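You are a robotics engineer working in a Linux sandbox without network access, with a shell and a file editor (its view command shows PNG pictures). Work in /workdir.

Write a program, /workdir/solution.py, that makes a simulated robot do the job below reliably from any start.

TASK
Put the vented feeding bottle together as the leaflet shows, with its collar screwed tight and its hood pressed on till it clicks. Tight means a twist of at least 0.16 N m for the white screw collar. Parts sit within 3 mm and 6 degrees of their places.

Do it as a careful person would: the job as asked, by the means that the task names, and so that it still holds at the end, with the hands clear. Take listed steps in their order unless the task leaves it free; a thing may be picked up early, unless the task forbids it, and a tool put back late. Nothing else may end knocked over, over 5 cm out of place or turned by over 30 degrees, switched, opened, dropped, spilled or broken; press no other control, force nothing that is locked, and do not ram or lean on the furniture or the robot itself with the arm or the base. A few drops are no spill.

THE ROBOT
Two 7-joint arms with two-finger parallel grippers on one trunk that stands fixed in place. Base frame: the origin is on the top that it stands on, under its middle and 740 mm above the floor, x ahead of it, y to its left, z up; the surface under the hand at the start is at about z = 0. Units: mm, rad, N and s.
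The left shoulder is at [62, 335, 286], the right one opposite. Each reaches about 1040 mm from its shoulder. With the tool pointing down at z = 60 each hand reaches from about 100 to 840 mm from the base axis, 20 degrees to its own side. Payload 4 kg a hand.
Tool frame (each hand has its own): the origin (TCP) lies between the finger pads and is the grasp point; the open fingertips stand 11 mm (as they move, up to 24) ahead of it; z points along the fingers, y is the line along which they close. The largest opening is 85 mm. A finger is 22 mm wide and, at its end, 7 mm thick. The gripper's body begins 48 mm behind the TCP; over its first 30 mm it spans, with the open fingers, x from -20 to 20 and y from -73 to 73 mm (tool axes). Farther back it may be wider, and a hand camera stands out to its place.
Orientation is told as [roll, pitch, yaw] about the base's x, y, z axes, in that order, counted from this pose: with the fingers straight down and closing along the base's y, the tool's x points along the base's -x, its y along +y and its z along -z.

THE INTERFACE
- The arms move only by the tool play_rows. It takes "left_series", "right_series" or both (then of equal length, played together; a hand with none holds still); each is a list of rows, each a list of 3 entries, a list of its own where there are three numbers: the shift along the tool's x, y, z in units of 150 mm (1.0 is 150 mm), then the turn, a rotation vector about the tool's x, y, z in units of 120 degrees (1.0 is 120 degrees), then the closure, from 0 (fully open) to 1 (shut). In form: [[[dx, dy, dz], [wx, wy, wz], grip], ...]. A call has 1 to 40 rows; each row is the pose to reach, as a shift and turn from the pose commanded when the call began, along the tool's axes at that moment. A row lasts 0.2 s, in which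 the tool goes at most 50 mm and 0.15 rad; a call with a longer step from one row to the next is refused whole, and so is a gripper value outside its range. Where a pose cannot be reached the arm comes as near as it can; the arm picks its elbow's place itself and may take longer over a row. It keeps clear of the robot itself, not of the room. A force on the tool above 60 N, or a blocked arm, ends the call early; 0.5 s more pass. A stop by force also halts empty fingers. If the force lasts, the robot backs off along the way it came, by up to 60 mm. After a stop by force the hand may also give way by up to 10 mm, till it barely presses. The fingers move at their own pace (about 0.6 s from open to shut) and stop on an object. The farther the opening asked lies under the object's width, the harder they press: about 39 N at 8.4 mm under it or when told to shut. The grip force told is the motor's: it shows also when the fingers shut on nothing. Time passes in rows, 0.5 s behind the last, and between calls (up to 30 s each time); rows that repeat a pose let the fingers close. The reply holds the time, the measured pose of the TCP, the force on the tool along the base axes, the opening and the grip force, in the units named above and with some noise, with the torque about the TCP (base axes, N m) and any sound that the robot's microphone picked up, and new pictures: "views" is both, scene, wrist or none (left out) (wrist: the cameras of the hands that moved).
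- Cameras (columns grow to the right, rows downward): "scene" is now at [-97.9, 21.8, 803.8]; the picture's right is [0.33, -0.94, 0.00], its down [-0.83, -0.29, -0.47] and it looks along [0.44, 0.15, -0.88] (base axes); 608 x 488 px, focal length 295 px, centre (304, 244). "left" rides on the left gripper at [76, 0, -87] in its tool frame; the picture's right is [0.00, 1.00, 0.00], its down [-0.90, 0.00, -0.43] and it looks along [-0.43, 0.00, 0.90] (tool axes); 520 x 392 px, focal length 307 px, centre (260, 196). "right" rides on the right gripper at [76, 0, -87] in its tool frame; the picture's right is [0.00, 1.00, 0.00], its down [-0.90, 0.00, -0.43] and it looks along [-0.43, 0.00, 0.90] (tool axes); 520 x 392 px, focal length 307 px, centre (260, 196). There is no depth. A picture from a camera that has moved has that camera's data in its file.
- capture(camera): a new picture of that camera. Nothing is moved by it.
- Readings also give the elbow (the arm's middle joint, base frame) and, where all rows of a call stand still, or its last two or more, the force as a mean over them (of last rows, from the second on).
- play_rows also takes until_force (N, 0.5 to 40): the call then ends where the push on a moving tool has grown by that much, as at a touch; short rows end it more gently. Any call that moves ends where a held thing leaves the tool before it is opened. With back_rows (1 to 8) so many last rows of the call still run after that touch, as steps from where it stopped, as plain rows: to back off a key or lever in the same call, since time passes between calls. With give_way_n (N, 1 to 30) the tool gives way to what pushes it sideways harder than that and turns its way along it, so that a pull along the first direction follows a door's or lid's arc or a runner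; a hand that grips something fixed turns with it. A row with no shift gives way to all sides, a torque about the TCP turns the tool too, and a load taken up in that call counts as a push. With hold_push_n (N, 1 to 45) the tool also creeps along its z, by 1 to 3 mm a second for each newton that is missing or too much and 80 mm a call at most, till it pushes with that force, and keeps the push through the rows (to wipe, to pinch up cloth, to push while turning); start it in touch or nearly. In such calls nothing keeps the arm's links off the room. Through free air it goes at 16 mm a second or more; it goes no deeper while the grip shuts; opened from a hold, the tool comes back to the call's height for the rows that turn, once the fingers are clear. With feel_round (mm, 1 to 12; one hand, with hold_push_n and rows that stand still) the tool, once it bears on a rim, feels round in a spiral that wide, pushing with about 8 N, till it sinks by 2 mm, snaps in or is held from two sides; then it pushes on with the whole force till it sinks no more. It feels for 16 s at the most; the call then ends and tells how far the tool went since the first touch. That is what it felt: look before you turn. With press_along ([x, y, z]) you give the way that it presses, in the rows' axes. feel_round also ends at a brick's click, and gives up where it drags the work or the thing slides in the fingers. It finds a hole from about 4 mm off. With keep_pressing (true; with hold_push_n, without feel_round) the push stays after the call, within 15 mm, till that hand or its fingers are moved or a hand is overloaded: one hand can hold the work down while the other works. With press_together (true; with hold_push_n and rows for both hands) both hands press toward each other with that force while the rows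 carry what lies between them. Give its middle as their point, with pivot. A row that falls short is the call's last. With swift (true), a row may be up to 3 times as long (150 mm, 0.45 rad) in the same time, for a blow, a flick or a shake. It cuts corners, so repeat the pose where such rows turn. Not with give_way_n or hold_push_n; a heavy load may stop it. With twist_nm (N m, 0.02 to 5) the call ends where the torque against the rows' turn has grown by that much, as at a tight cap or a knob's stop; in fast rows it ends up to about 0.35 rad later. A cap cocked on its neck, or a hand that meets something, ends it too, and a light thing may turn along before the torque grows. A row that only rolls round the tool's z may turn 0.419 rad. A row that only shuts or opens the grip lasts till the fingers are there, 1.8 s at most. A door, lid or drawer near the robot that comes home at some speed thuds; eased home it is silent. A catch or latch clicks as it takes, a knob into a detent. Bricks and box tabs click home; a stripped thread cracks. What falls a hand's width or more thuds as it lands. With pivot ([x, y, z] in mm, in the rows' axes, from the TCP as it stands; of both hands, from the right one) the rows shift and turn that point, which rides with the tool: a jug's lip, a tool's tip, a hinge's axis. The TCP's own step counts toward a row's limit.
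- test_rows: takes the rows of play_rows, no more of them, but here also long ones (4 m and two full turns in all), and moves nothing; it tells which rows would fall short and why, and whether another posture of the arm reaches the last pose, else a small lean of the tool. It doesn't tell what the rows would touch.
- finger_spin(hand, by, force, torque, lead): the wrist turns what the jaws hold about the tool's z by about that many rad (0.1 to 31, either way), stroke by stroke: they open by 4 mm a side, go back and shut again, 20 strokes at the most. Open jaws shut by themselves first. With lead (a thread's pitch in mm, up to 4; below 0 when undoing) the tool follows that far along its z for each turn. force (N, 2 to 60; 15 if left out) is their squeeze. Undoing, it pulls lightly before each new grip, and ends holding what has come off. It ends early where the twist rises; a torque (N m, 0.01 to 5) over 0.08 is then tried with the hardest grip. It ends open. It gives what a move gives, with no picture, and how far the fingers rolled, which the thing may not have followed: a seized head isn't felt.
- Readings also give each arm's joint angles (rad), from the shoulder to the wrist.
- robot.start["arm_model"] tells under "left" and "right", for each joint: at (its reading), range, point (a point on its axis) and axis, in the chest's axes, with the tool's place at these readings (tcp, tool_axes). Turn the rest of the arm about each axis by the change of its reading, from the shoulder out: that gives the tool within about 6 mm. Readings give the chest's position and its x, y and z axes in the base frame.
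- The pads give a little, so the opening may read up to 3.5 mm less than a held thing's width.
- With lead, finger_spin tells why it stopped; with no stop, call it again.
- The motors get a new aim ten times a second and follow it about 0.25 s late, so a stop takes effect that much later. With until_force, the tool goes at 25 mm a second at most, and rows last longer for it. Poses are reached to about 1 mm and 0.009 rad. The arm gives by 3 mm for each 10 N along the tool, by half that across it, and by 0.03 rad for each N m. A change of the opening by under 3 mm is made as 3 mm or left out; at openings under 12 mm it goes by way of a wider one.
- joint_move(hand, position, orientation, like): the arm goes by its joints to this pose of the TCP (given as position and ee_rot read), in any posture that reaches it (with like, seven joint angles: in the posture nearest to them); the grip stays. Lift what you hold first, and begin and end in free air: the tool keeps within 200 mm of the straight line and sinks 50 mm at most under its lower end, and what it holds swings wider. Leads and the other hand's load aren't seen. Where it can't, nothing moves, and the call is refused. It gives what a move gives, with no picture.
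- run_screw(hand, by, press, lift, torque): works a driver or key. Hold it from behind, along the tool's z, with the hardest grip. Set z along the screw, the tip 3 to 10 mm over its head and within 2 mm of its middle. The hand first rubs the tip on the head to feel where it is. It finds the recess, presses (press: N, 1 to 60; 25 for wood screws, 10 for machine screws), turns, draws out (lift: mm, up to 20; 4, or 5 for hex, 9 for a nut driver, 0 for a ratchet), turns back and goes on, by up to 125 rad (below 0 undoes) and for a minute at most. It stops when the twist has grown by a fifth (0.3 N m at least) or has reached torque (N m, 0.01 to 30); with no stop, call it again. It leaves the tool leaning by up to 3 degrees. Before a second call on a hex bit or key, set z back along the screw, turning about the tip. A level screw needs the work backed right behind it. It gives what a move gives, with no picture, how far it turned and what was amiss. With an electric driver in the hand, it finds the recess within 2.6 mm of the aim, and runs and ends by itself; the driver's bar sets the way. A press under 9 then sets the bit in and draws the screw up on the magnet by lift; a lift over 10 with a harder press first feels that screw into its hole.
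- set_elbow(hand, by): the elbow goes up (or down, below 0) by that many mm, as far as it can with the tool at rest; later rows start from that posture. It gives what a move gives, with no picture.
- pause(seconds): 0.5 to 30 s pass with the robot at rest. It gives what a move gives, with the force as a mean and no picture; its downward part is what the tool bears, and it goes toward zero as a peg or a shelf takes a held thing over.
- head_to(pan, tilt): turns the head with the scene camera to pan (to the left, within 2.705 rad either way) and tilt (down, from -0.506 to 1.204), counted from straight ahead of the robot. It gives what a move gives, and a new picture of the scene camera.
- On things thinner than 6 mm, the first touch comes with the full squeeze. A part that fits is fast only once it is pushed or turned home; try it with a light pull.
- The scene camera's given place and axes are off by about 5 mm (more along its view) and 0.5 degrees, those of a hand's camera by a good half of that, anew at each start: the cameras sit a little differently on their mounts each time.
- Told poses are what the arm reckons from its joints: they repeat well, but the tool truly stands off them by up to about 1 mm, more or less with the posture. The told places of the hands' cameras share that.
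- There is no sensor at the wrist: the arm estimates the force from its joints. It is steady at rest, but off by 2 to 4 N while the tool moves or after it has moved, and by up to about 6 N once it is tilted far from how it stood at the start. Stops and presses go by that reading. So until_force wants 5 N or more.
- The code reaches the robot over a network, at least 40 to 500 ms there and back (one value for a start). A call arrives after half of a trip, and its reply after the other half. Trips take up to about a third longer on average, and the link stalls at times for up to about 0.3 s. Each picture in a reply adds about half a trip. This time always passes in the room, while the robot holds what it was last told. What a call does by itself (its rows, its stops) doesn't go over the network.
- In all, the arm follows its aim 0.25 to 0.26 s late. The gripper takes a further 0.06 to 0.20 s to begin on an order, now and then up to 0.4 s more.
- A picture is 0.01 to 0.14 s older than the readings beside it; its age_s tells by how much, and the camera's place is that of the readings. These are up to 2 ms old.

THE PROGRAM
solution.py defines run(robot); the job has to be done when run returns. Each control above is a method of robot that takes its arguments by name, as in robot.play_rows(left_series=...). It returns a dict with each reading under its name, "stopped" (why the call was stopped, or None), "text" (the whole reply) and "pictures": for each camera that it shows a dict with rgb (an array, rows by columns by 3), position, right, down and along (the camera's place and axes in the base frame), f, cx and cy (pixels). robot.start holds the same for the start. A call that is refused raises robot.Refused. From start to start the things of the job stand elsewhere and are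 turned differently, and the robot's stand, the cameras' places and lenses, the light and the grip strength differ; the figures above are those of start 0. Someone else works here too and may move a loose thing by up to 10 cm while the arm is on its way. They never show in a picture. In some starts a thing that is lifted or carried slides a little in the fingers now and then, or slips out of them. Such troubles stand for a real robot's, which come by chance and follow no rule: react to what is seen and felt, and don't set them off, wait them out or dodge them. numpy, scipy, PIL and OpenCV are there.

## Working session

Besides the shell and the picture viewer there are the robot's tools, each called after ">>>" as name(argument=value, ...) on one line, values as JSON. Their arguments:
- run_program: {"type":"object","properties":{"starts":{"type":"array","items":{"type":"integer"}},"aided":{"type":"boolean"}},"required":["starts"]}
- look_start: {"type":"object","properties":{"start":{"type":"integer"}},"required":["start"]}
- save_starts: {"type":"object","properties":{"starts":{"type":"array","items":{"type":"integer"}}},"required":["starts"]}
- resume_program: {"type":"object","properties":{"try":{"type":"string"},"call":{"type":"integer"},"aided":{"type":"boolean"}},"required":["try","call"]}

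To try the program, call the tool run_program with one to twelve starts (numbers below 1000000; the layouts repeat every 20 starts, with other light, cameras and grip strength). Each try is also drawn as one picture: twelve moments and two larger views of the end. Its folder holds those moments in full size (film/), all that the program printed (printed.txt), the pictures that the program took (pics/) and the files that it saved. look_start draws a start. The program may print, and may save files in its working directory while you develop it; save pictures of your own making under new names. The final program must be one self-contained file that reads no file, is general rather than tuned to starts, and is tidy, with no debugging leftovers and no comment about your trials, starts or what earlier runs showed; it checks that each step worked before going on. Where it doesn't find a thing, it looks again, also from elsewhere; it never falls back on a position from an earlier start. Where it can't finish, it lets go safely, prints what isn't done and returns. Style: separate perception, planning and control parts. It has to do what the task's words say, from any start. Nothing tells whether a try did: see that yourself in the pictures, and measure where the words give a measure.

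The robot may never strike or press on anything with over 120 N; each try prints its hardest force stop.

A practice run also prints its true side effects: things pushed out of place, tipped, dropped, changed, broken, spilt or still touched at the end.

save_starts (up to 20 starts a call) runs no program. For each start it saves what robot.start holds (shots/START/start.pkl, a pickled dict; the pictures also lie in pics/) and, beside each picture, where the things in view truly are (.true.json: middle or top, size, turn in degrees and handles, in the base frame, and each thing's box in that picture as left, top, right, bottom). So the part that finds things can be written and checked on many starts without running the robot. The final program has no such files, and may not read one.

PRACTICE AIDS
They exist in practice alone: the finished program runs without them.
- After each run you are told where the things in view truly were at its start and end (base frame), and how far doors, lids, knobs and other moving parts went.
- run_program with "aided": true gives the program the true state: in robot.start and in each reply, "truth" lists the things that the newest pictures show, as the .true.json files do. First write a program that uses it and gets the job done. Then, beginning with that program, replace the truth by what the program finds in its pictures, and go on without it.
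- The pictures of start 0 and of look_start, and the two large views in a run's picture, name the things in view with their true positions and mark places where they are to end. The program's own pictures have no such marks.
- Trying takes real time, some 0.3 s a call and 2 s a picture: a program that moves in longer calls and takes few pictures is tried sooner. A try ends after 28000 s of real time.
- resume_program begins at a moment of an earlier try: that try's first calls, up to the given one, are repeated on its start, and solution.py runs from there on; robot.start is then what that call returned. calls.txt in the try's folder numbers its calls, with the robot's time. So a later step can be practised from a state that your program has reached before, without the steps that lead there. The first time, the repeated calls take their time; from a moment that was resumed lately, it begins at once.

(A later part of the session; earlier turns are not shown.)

View /workdir/tmp/a.png

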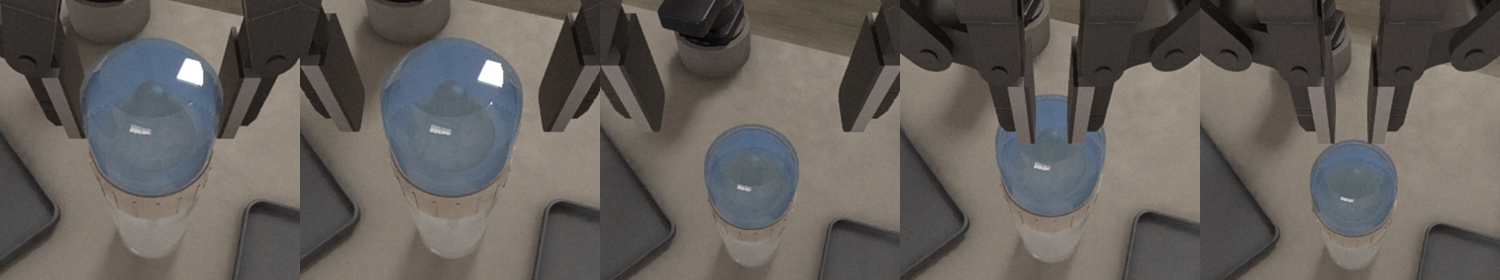

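```bash
cd /workdir; ls; ls tools runs; cat tools/lib0.py; cat tmp/e14.py
```

```text
pics
runs
shots
solution.py
start0
tmp
tools
runs:
002_start1
003_start0
004_start0
005_start7
006_start0
007_start0
008_start0
009_start0
010_start0
011_start0
012_start0
013_start16
014_start0
015_start0
016_start0
017_start0

tools:
crop.py
lib0.py
mk.sh
mont.py
pp.sh
survey.py
import numpy as np, cv2, pickle, json
from scipy.spatial.transform import Rotation as Rot
np.set_printoptions(precision=2,suppress=True,linewidth=170)
R0=np.diag([-1.,1,-1])
def rpy(r=0,p=0,y=0): return Rot.from_euler('xyz',[r,p,y]).as_matrix()@R0
def to_rpy(R): return Rot.from_matrix(R@R0.T).as_euler('xyz')
def rod(a,q):
    K=np.array([[0,-a[2],a[1]],[a[2],0,-a[0]],[-a[1],a[0],0]]); return np.eye(3)+np.sin(q)*K+(1-np.cos(q))*K@K
class Kin:
    def __init__(s,start,hand):
        m=start['arm_model'][hand]; C=np.array(start['chest axes']).T; o=np.array(start['chest position'])
        s.P=np.array(m['point'])@C.T+o; s.A=np.array(m['axis'])@C.T; s.A/=np.linalg.norm(s.A,axis=1)[:,None]
        s.at=np.array(m['at']); s.lim=np.array(m['range']); s.tcp=C@m['tcp']+o; s.Rt=C@np.array(m['tool_axes']).T
    def fk(s,q):
        R=np.eye(3);t=np.zeros(3);P=[];A=[]
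        for p,a,d in zip(s.P,s.A,q-s.at):
            P.append(R@p+t);A.append(R@a); Ri=rod(a,d); t=R@(p-Ri@p)+t;R=R@Ri
        return R@s.tcp+t,R@s.Rt,np.array(P),np.array(A)
    def ik(s,p,R,q,n=60,gain=0.3):
        q=np.array(q,float)
        for i in range(n):
            pp,RR,P,A=s.fk(q)
            e=np.r_[(p-pp)/300,Rot.from_matrix(R@RR.T).as_rotvec()]
            J=np.r_[np.cross(A,pp-P).T/300,A.T]
            Ji=J.T@np.linalg.inv(J@J.T+1e-4*np.eye(6))
            z=np.zeros(7); z[2]=-gain*q[2]*(i<n-8)
            dq=Ji@e+z-Ji@(J@z); dq*=min(1,0.3/max(1e-9,abs(dq).max()))
            q=np.clip(q+dq,s.lim[:,0]+.02,s.lim[:,1]-.02)
        return q,np.linalg.norm(e)*300
    def best(s,p,R):
        out=[]
        d=p-s.P[0]; az=np.arctan2(d[1],d[0])*s.A[0][2]
        for q7 in (-2,0,2):
            q,e=s.ik(p,R,[az,.5,0,1.6,0,1.,q7])
            out.append((round(e,0),-np.minimum(q-s.lim[:,0],s.lim[:,1]-q).min(),q))
        out.sort(key=lambda t:t[:2]); return out[0][2],out[0][0]
class Arm:
    def __init__(s,robot,hand,st):
        s.robot=robot; s.hand=hand; s.st=st; s.grip=1-min(85,st['r'][hand+'_gripper_width'])/85; s.sync()
        if 'arm_model' in robot.start: s.kin=Kin(robot.start,hand)
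    def sync(s):
        r=s.st['r']; s.p=np.array(r[s.hand+'_position'],float); s.R=rpy(*r[s.hand+'_ee_rot'])
    def rows(s,p,R,grip,step=40,rstep=0.13,hold=0):
        d=s.R.T@(np.array(p,float)-s.p); w=Rot.from_matrix(s.R.T@R).as_rotvec()
        n=int(max(1,np.ceil(np.linalg.norm(d)/step),np.ceil(np.linalg.norm(w)/rstep)))
        rows=[[list(d*k/n/150),list(w*k/n/np.radians(120)),grip] for k in range(1,n+1)]
        return rows+[rows[-1]]*hold
    def move(s,p=None,R=None,grip=None,step=40,hold=0,rstep=0.13,**kw):
        p=s.p if p is None else np.array(p,float); R=s.R if R is None else R
        if grip is not None: s.grip=grip
        rows=s.rows(p,R,s.grip,step,rstep,hold=hold)
        r=s.robot.play_rows(**{s.hand+'_series':rows},**kw); s.st['r']=r
        s.p,s.R=p,R
        if r['stopped'] or 'out of reach' in r['text'] or 'hold_push_n' in kw: s.sync()
        s.say(r)
        return r
    def jump(s,p,R):
        p=np.array(p,float); q,e=s.kin.best(p,R)
        if e>2: print('IK err',e,q)
        r=s.robot.joint_move(hand=s.hand,position=list(p),orientation=list(to_rpy(R)),like=list(q)); s.st['r']=r
        s.p,s.R=p,R; s.say(r); return r
    def say(s,r):
        h=s.hand
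        print(h[0],'t',r['t'],r[h+'_position'],r[h+'_ee_rot'],'F',r[h+'_wrist_force'],'M',r[h+'_moment'],'w',r[h+'_gripper_width'],r[h+'_finger_force'],'q',np.round(r[h+'_joint angles'],2))
        ex=[l for l in r['text'].split('\n') if not l.startswith(('left_','right_','t:','chest','head pan','left joints allow','right joints allow'))]
        if ex or r['stopped']: print('   TEXT',ex,r['stopped'])
CAM=np.array([76,0,-87.]); ALONG=np.array([-0.432,0,0.902])
def look_pose(target,dist,R):
    return np.array(target,float)-R@(ALONG*dist+CAM)
def truth(r,tag=''):
    T={t['name'].split()[-1]:t for t in r.get('truth',[])}
    print(tag,{k:(t['centre'],t['tilt'],t['yaw']) for k,t in T.items() if k not in('tray','leaflet')})
    return T
def g(w): return 1-w/85
def rz(a): return Rot.from_rotvec([0,0,a]).as_matrix()
def brief(r,names=('bottle','collar','teat','hood')):
    T={t['name'].split()[-1]:t for t in r.get('truth',[])}
    print('      ',{k:(t['centre'],t['tilt'],t['yaw']) for k,t in T.items() if k in names})
def spin(A,a,rate=0.2,grip=None,dz=0,hold=0,**kw):
    if grip is not None: A.grip=grip
    n=int(np.ceil(abs(a)/rate))
    rows=[[[0,0,dz*k/n/150],[0,0,a*k/n/np.radians(120)],A.grip] for k in range(1,n+1)]
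    rows+=[rows[-1]]*hold
    r=A.robot.play_rows(**{A.hand+'_series':rows},**kw); A.st['r']=r; A.sync(); A.say(r); return r
def quiet(A): A.say=lambda r:None
def line(r,h='right'):
    T={t['name'].split()[-1]:t for t in r.get('truth',[])}
    ex=[l[:150] for l in r['text'].split('\n') if not l.startswith(('left_','right_','t:','chest','head pan','left joints allow','right joints allow'))]
    print('z',r[h+'_position'][2],'yaw %.0f'%np.degrees(r[h+'_ee_rot'][2]),'Fz',r[h+'_wrist_force'][2],'Mz',r[h+'_moment'][2],'w',r[h+'_gripper_width'],' '.join('%s:%d/%d/%d'%(k,t['centre'][2],t['tilt'],t['yaw']) for k,t in T.items() if k in('bottle','collar','teat','hood')),ex or '')
def run(robot):
    st={'r':robot.start}
    A=Arm(robot,'right',st); quiet(A); A.grip=g(48)
    A.move(A.p+[0,0,4]); r=A.move(A.p+[-3,0,0],hold=2,views='wrist'); truth(r)
    r=A.move(A.p+[0,0,-25],step=2,until_force=6,views='wrist'); line(r); truth(r)
    r=A.move(grip=g(72),views='wrist'); line(r)
    r=A.move([240,136,235],hold=2,views='wrist'); line(r)
    r=A.move(grip=g(14)); 
    r=A.move([240,136,195],step=3,until_force=6,views='wrist'); line(r)
    for i in range(14):
        r=A.move(A.p+[0,0,-1.5],hold=1,views='wrist'); line(r)
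        if r['right_wrist_force'][2]>48: break
    r=A.move([240,136,250],hold=2,views='wrist'); line(r); truth(r)
```

```bash
cd /workdir; cat shots/0/pics/000_scene.true.json | head -150; ls shots/0/pics; cat shots/0/pics/000_right.json
```

```text
{"time_s": 0.0, "things": [{"name": "wide-neck feeding bottle", "centre": [239.0, 134.0, 63.0], "size": [58.0, 58.0, 125.0], "yaw": -76.0, "tilt": 0, "foot_top_z": [0.0, 125.0], "box": [291, 238, 312, 273]}, {"name": "blue vent tube", "centre": [266.0, 330.0, 65.0], "size": [46.0, 46.0, 121.0], "yaw": -88.0, "tilt": 0, "foot_top_z": [4.0, 125.0], "box": [229, 209, 246, 230]}, {"name": "green vent plug", "centre": [254.0, 260.0, 13.0], "size": [46.0, 46.0, 18.0], "yaw": -88.0, "tilt": 0, "foot_top_z": [4.0, 22.0], "box": [257, 240, 272, 253]}, {"name": "yellow latex teat", "centre": [282.0, -1.0, 25.0], "size": [46.0, 46.0, 41.0], "yaw": -122.0, "tilt": 0, "foot_top_z": [4.0, 45.0], "box": [341, 257, 357, 272]}, {"name": "white screw collar", "centre": [274.0, -76.0, 21.0], "size": [58.0, 58.0, 34.0], "yaw": -122.0, "tilt": 0, "foot_top_z": [4.0, 38.0], "box": [364, 262, 386, 284]}, {"name": "blue teat hood", "centre": [210.0, -116.0, 25.0], "size": [55.0, 55.0, 41.0], "yaw": -122.0, "tilt": 0, "foot_top_z": [4.0, 45.0], "box": [373, 287, 395, 309]}, {"name": "feeding bottle leaflet", "centre": [561.0, 109.0, 133.0], "size": [420.0, 193.0, 265.0], "yaw": -73.0, "tilt": 0, "foot_top_z": [0.0, 265.0], "box": [273, 107, 426, 211]}, {"name": "teat parts tray", "centre": [259.0, -66.0, 7.0], "size": [220.0, 140.0, 14.0], "yaw": -122.0, "tilt": 0, "foot_top_z": [0.0, 14.0], "box": [328, 240, 413, 322]}, {"name": "vent parts tray", "centre": [257.0, 295.0, 32.0], "size": [170.0, 140.0, 64.0], "yaw": -88.0, "tilt": 0, "foot_top_z":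 [0.0, 64.0], "box": [220, 219, 286, 270]}]}000_left.json
000_left.png
000_left.true.json
000_right.json
000_right.png
000_right.true.json
000_scene.json
000_scene.png
000_scene.true.json
{"position": [299.7, 5.0, 410.0], "right": [-0.0015, 1.0, 0.0007], "down": [0.9021, 0.0011, 0.4317], "along": [0.4317, 0.0013, -0.9021], "f": 307.3, "cx": 260.0, "cy": 196.0, "age_s": 0.097}
```

```bash
cd /workdir; cat tools/mont.py tools/crop.py tools/survey.py tools/mk.sh tools/pp.sh; python tools/mont.py tmp/m1.png 4 0.75 0 shots/{0,1,2,3,4,5,6,7,8,9,10,11}/pics/000_scene.png; python tools/mont.py tmp/m2.png 4 0.75 0 shots/{12,13,14,15,16,17,18,19}/pics/000_scene.png
```

```text
import sys
from PIL import Image
# mont.py out cols scale rot files...
out,cols,sc,rot=sys.argv[1],int(sys.argv[2]),float(sys.argv[3]),int(sys.argv[4])
ims=[Image.open(f).convert('RGB').rotate(rot) for f in sys.argv[5:]]
ims=[i.resize((int(i.width*sc),int(i.height*sc)),Image.LANCZOS) for i in ims]
w=max(i.width for i in ims);h=max(i.height for i in ims)
M=Image.new('RGB',(w*cols,h*((len(ims)+cols-1)//cols)))
for k,i in enumerate(ims): M.paste(i,((k%cols)*w,(k//cols)*h))
M.save(out)
import sys
from PIL import Image
# crop.py out cols scale x0 y0 x1 y1 files (crop in the rotated picture)
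out,cols,sc=sys.argv[1],int(sys.argv[2]),float(sys.argv[3]); box=tuple(map(int,sys.argv[4:8]))
ims=[Image.open(f).convert('RGB').rotate(180).crop(box) for f in sys.argv[8:]]
ims=[i.resize((int(i.width*sc),int(i.height*sc)),Image.LANCZOS) for i in ims]
w=max(i.width for i in ims);h=max(i.height for i in ims)
M=Image.new('RGB',(w*cols,h*((len(ims)+cols-1)//cols)))
for k,i in enumerate(ims): M.paste(i,((k%cols)*w,(k//cols)*h))
M.save(out)
import json,pickle,numpy as np
from PIL import Image
for s in range(20):
    T={}
    for c in ('scene','left','right'):
        for t in json.load(open(f'shots/{s}/pics/000_{c}.true.json'))['things']: T.setdefault(t['name'],t)
    d=pickle.load(open(f'shots/{s}/start.pkl','rb'))
    print('---',s,d['left_position'],d['right_position'],d.get('head pan, tilt'),d.get('chest position'),d['pictures']['scene']['position'],d['pictures']['scene']['f'],d['pictures']['left']['f'])
    for n,t in T.items(): print('   ',n.ljust(26),t['centre'],t['size'],t['yaw'],t['tilt'],t['foot_top_z'])
for k in range(0,20,4):
    M=Image.new('RGB',(1216,976))
    for i in range(4):
        M.paste(Image.fromarray(pickle.load(open(f'shots/{k+i}/start.pkl','rb'))['pictures']['scene']['rgb']),((i%2)*608,(i//2)*488))
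    M.save(f'tmp/m{k}.png')
#!/bin/bash
cat /workdir/tools/lib0.py $1 > /workdir/solution.py
#!/bin/bash
f=$(ls -d /workdir/runs/${1}* | tail -1)/printed.txt
cat $f | cut -c1-${2:-260} | sed 's/\.0\([],)]\)/\1/g; s/\[[-0-9.]*, [-0-9.]*, \([-0-9.]*\)\] F/yaw \1 F/; s/q \[ *[-0-9.]* *[-0-9.]* *\([-0-9.]*\) .* \([-0-9.][-0-9.]*\) *\]/q3 \1 q7 \2/'
```

View /workdir/tmp/m1.png

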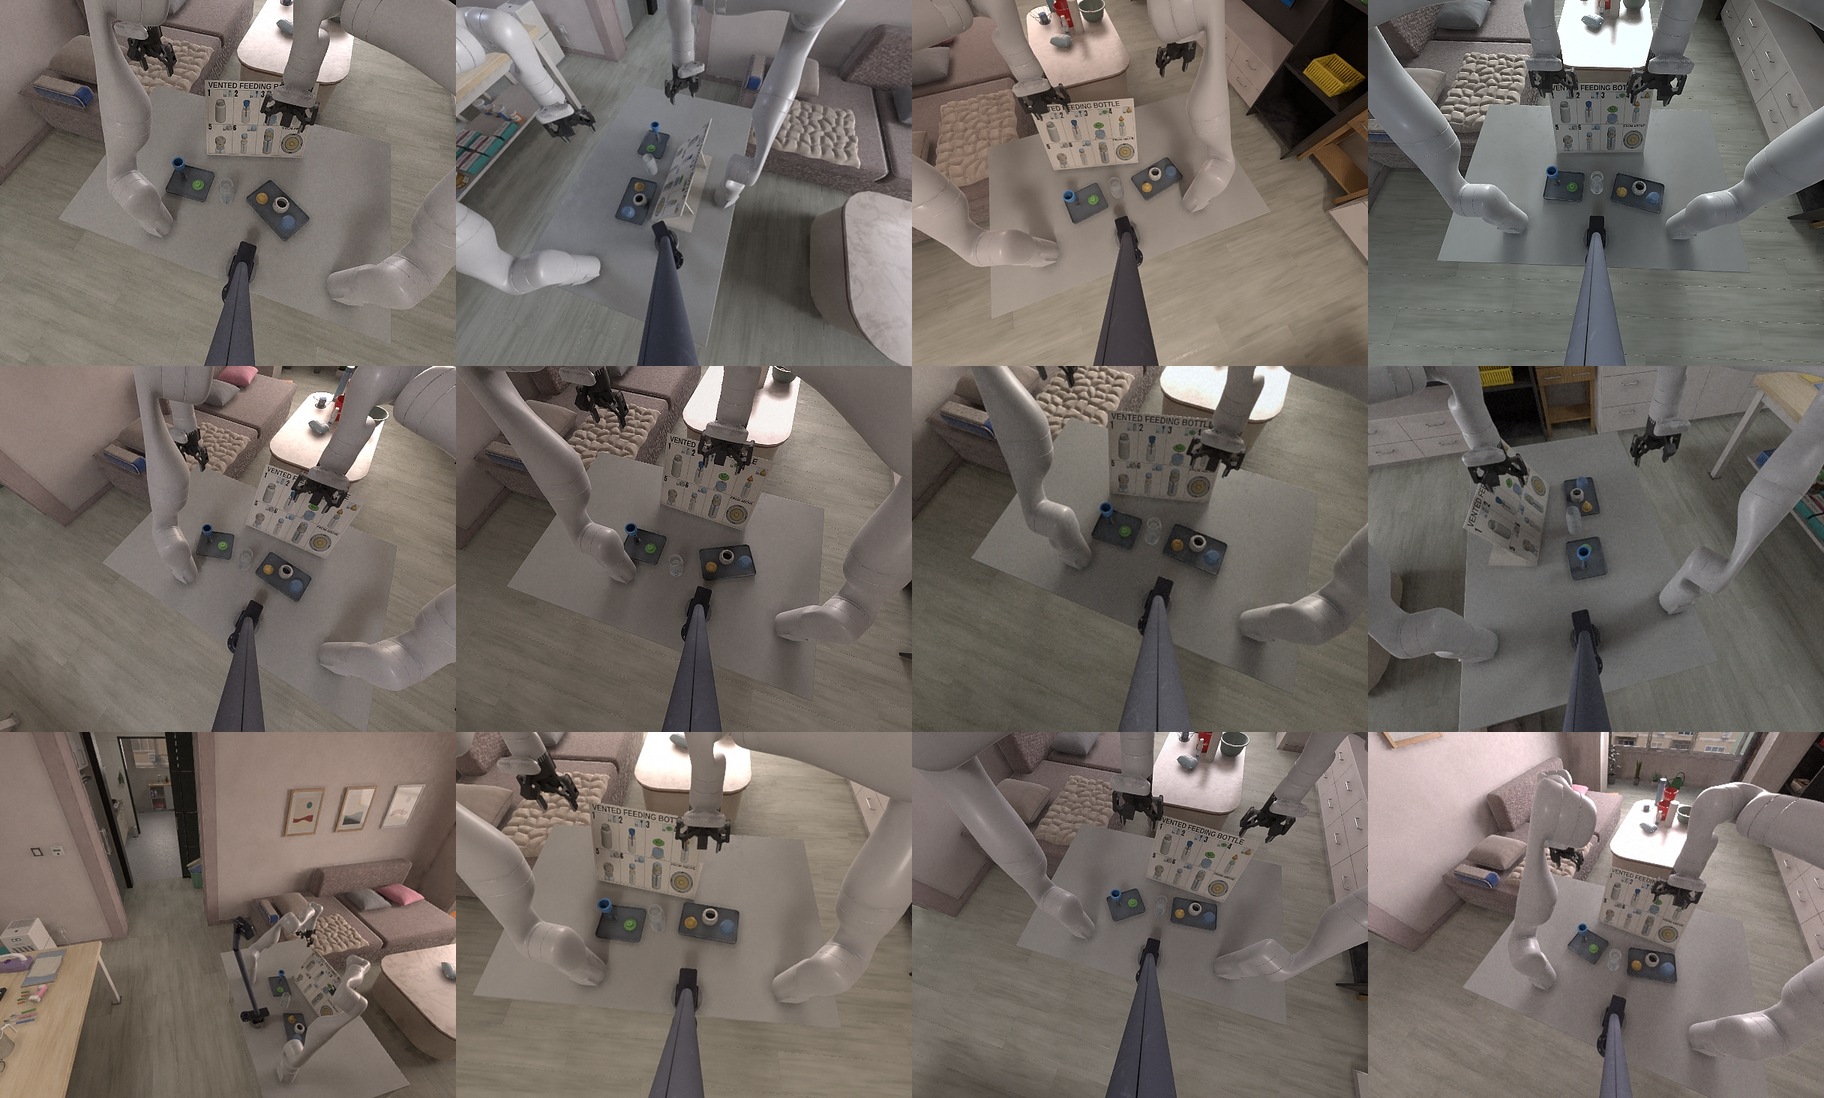

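```bash
cd /workdir; cat > tools/layouts.py <<'E'
import json,pickle,numpy as np
NAMES={'wide-neck feeding bottle':'bottle','blue vent tube':'tube','green vent plug':'plug','yellow latex teat':'teat','white screw collar':'collar','blue teat hood':'hood','feeding bottle leaflet':'leaflet','teat parts tray':'ttray','vent parts tray':'vtray'}
def layout(s):
    T={}
    for c in ('scene','left','right'):
        for t in json.load(open(f'/workdir/shots/{s}/pics/000_{c}.true.json'))['things']: T.setdefault(NAMES.get(t['name'],t['name']),t)
    return T
def start(s): return pickle.load(open(f'/workdir/shots/{s}/start.pkl','rb'))
if __name__=='__main__':
    import cv2
    M=np.full((4*450,5*400,3),255,np.uint8)
    for s in range(20):
        T=layout(s); d=start(s)
        print(s,' '.join('%s(%d,%d)'%(k,*t['centre'][:2]) for k,t in T.items() if 'tray' not in k),'yaw',T['leaflet']['yaw'],'L',np.round(d['left_position']),'R',np.round(d['right_position']),d['chest position'])
        ox,oy=(s%5)*400+200,(s//5)*450+400
        P=lambda x,y:(int(ox-y*0.4),int(oy-x*0.4))
        for k,t in T.items():
            c=t['centre']
            if k in('leaflet','ttray','vtray'):
                a=np.radians(t['yaw']); u=np.array([np.cos(a),np.sin(a)]); v=np.array([-u[1],u[0]])
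                pts=[P(*(np.array(c[:2])+i*u*t['size'][0]/2+j*v*t['size'][1]/2)) for i,j in((1,1),(1,-1),(-1,-1),(-1,1))]
                cv2.polylines(M,[np.array(pts)],True,(0,0,0),1)
            else:
                col=dict(bottle=(100,100,100),tube=(255,0,0),plug=(0,200,0),teat=(0,200,255),collar=(200,200,200),hood=(255,150,100))[k]
                cv2.circle(M,P(*c[:2]),int(t['size'][0]*0.2),col,-1)
        for y in(330,-330): cv2.circle(M,P(60,y),20,(0,0,255),1)
        cv2.circle(M,P(0,0),20,(0,0,0),1)
        for h in('left','right'): cv2.drawMarker(M,P(*d[h+'_position'][:2]),(0,0,255))
        cv2.putText(M,str(s),(ox-190,oy-370),0,0.8,(0,0,0),2)
    cv2.imwrite('/workdir/tmp/maps.png',M)
E
python tools/layouts.py
```

```text
0 bottle(239,134) tube(266,330) plug(254,260) teat(282,-1) collar(274,-76) hood(210,-116) leaflet(561,109) yaw -73.0 L [468. 456. 332.] R [376.   5. 324.] [-0.0, 0.0, 285.9]
1 bottle(360,-84) tube(525,-191) plug(485,-131) teat(303,11) collar(231,32) hood(203,102) leaflet(205,-190) yaw 135.0 L [447. 110. 300.] R [ 445. -313.  292.] [0.0, 0.2, 285.7]
2 bottle(216,-18) tube(222,169) plug(218,98) teat(194,-155) collar(241,-214) hood(225,-288) leaflet(480,20) yaw -104.0 L [447. 107. 320.] R [ 499. -371.  327.] [-0.1, 0.1, 285.6]
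3 bottle(223,4) tube(240,183) plug(221,114) teat(208,-106) collar(225,-180) hood(177,-239) leaflet(505,-2) yaw -87.0 L [435. 150. 318.] R [ 349. -141.  382.] [-0.1, 0.1, 285.8]
4 bottle(225,123) tube(246,331) plug(258,260) teat(258,17) collar(282,-55) hood(240,-118) leaflet(534,17) yaw -88.0 L [396. 477. 288.] R [376.  -2. 344.] [-0.0, 0.0, 285.8]
5 bottle(130,130) tube(201,337) plug(187,266) teat(189,-4) collar(248,-52) hood(246,-128) leaflet(508,105) yaw -93.0 L [432. 452. 371.] R [371.  60. 357.] [-0.0, 0.1, 285.8]
6 bottle(234,103) tube(228,281) plug(216,210) teat(240,2) collar(269,-68) hood(232,-134) leaflet(508,165) yaw -75.0 L [458. 512. 360.] R [376.  -2. 286.] [0.0, 0.1, 285.8]
7 bottle(441,-47) tube(260,-53) plug(329,-69) teat(538,-118) collar(608,-89) hood(674,-125) leaflet(532,171) yaw -14.0 L [439. 138. 302.] R [ 440. -320.  304.] [0.2, 0.1, 285.8]
8 bottle(227,65) tube(276,252) plug(252,184) teat(232,-45) collar(247,-119) hood(198,-176) leaflet(504,75) yaw -84.0 L [486. 358. 285.] R [ 440. -133.  294.] [-0.1, 0.1, 285.7]
9 bottle(252,127) tube(262,301) plug(243,232) teat(272,5) collar(297,-66) hood(257,-130) leaflet(503,193) yaw -99.0 L [466. 420. 339.] R [376. -11. 300.] [0.1, -0.1, 285.6]
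10 bottle(244,10) tube(220,213) plug(248,146) teat(256,-92) collar(293,-158) hood(264,-228) leaflet(490,-96) yaw -96.0 L [348. 144. 393.] R [ 480. -256.  321.] [0.2, 0.0, 285.8]
11 bottle(220,60) tube(295,239) plug(263,175) teat(252,-42) collar(297,-103) hood(276,-176) leaflet(510,-4) yaw -95.0 L [471. 365. 301.] R [369. -74. 341.] [0.0, 0.1, 285.7]
12 bottle(231,40) tube(283,263) plug(253,198) teat(167,-56) collar(197,-125) hood(162,-192) leaflet(505,-7) yaw -83.0 L [483. 248. 304.] R [ 358. -117.  361.] [-0.0, -0.1, 285.8]
13 bottle(197,7) tube(293,186) plug(268,119) teat(239,-99) collar(254,-173) hood(206,-231) leaflet(542,-35) yaw -84.0 L [430. 162. 334.] R [ 418. -191.  358.] [0.0, 0.0, 285.9]
14 bottle(213,71) tube(314,244) plug(302,173) teat(230,-49) collar(261,-118) hood(226,-185) leaflet(532,-35) yaw -79.0 L [460. 289. 370.] R [ 448. -106.  327.] [-0.0, 0.2, 285.8]
15 bottle(540,-80) tube(355,-114) plug(426,-104) teat(631,-81) collar(697,-45) hood(767,-74) leaflet(438,178) yaw -12.0 L [370.  70. 385.] R [ 480. -254.  308.] [-0.0, 0.1, 285.8]
16 bottle(221,40) tube(197,237) plug(193,166) teat(240,-91) collar(261,-164) hood(216,-225) leaflet(567,-114) yaw -93.0 L [415. 199. 297.] R [ 430. -162.  348.] [0.1, 0.2, 286.0]
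17 bottle(540,-92) tube(349,-83) plug(411,-119) teat(656,-106) collar(724,-73) hood(792,-105) leaflet(574,195) yaw -18.0 L [437. 144. 328.] R [ 463. -284.  292.] [-0.1, 0.1, 286.0]
18 bottle(450,-82) tube(239,-121) plug(310,-127) teat(546,-136) collar(613,-101) hood(682,-131) leaflet(376,230) yaw 15.0 L [447. 112. 326.] R [ 397. -232.  380.] [0.2, 0.0, 285.8]
19 bottle(282,145) tube(295,333) plug(280,263) teat(272,-2) collar(298,-73) hood(258,-137) leaflet(557,174) yaw -90.0 L [452. 434. 367.] R [375.   6. 317.] [0.0, -0.1, 285.7]
```

View /workdir/tmp/maps.png

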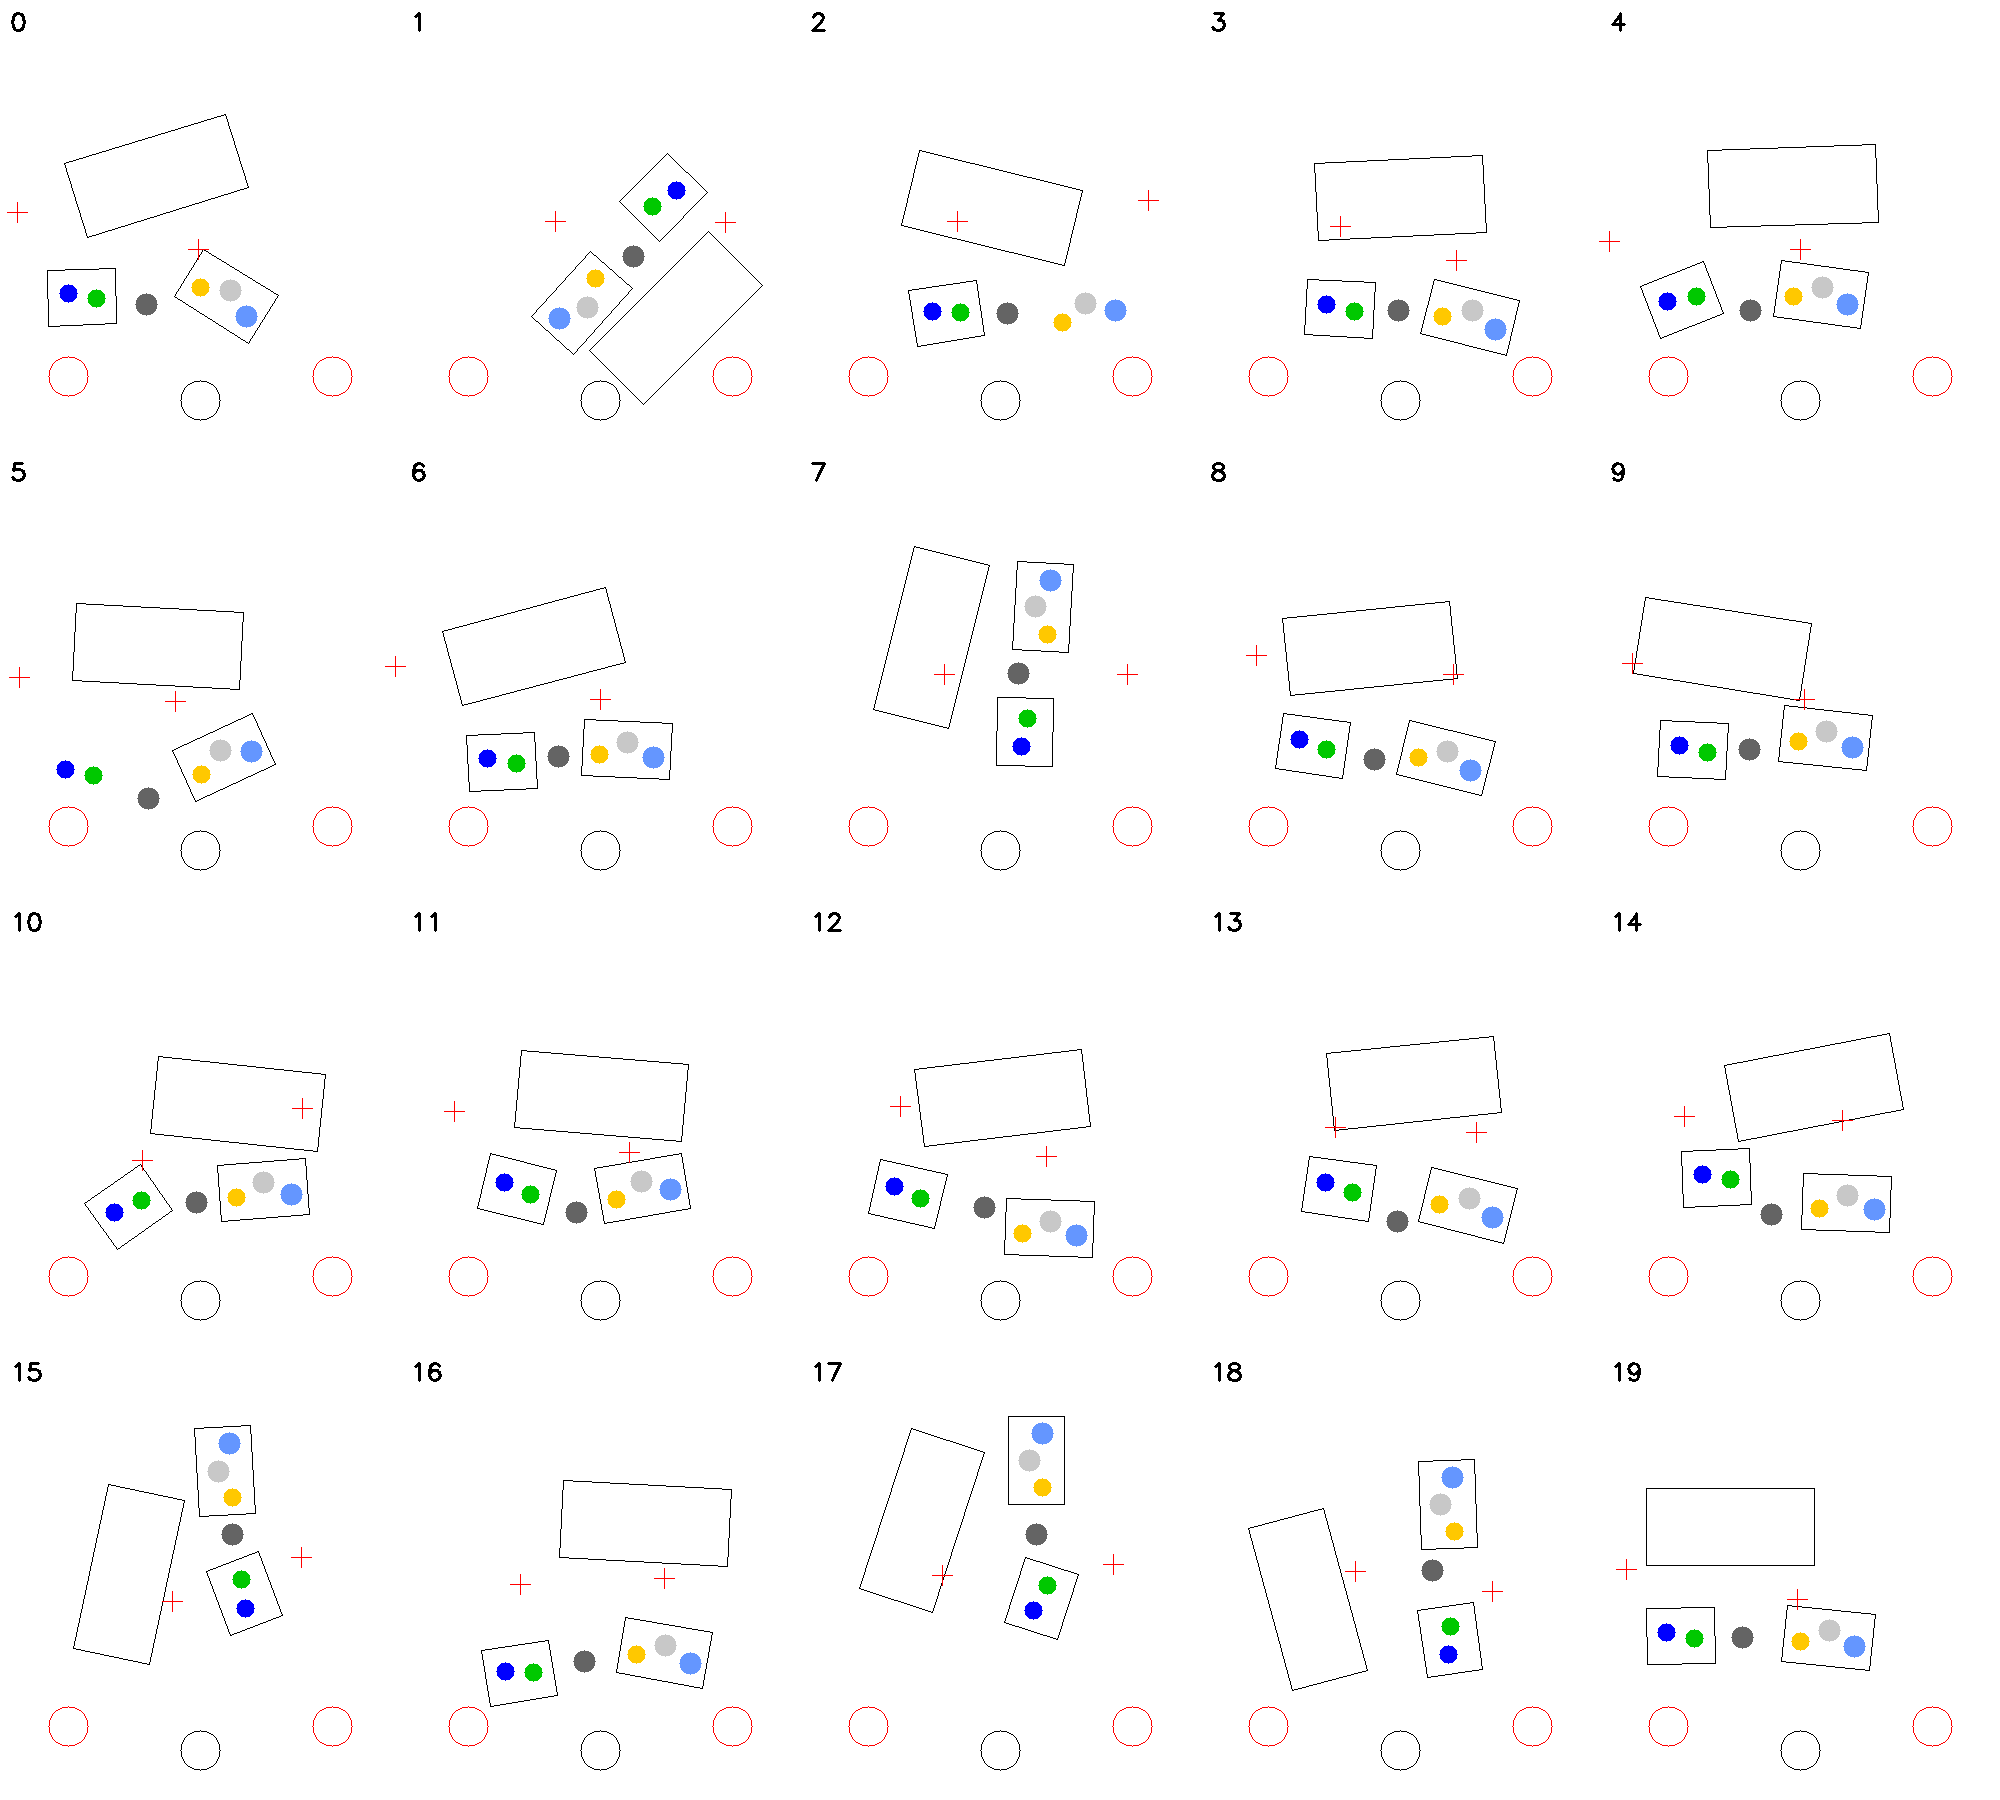

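```bash
cd /workdir; ls runs/006_start0/pics | grep png | tr '\n' ' '; echo; ls runs/007_start0/pics | grep png | tr '\n' ' '; echo; ls runs/004_start0/pics | grep png | tr '\n' ' '; ls runs/017_start0/pics | grep png | tr '\n' ' '; python tools/mont.py tmp/a.png 4 0.9 180 $(ls runs/006_start0/pics/*right.png | sed -n 2,17p)
```

```text
000_left.png 000_right.png 000_scene.png 005_right.png 006_right.png 007_right.png 009_right.png 011_right.png 012_right.png 014_right.png 015_right.png 016_right.png 019_right.png 020_right.png 021_right.png 023_right.png 024_right.png 025_right.png 027_right.png 028_right.png 031_right.png 032_right.png 033_right.png 034_right.png 036_right.png 037_right.png 039_right.png 040_right.png 
029_right.png 035_right.png 037_right.png 038_right.png 039_right.png 041_right.png 042_right.png 045_right.png 046_right.png 047_right.png 050_right.png 052_right.png 053_right.png 
000_left.png 000_right.png 000_scene.png 002_right.png 003_right.png 004_right.png 006_right.png 007_right.png 010_right.png 011_right.png 015_left.png 017_left.png 019_left.png 022_left.png 158_right.png 160_right.png 161_right.png 162_right.png 163_right.png 165_right.png 167_right.png 168_right.png 169_right.png 170_right.png 171_right.png 172_right.png 173_right.png 174_right.png 175_right.png 176_right.png 177_right.png 178_right.png 179_right.png 180_right.png 182_right.png 
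```

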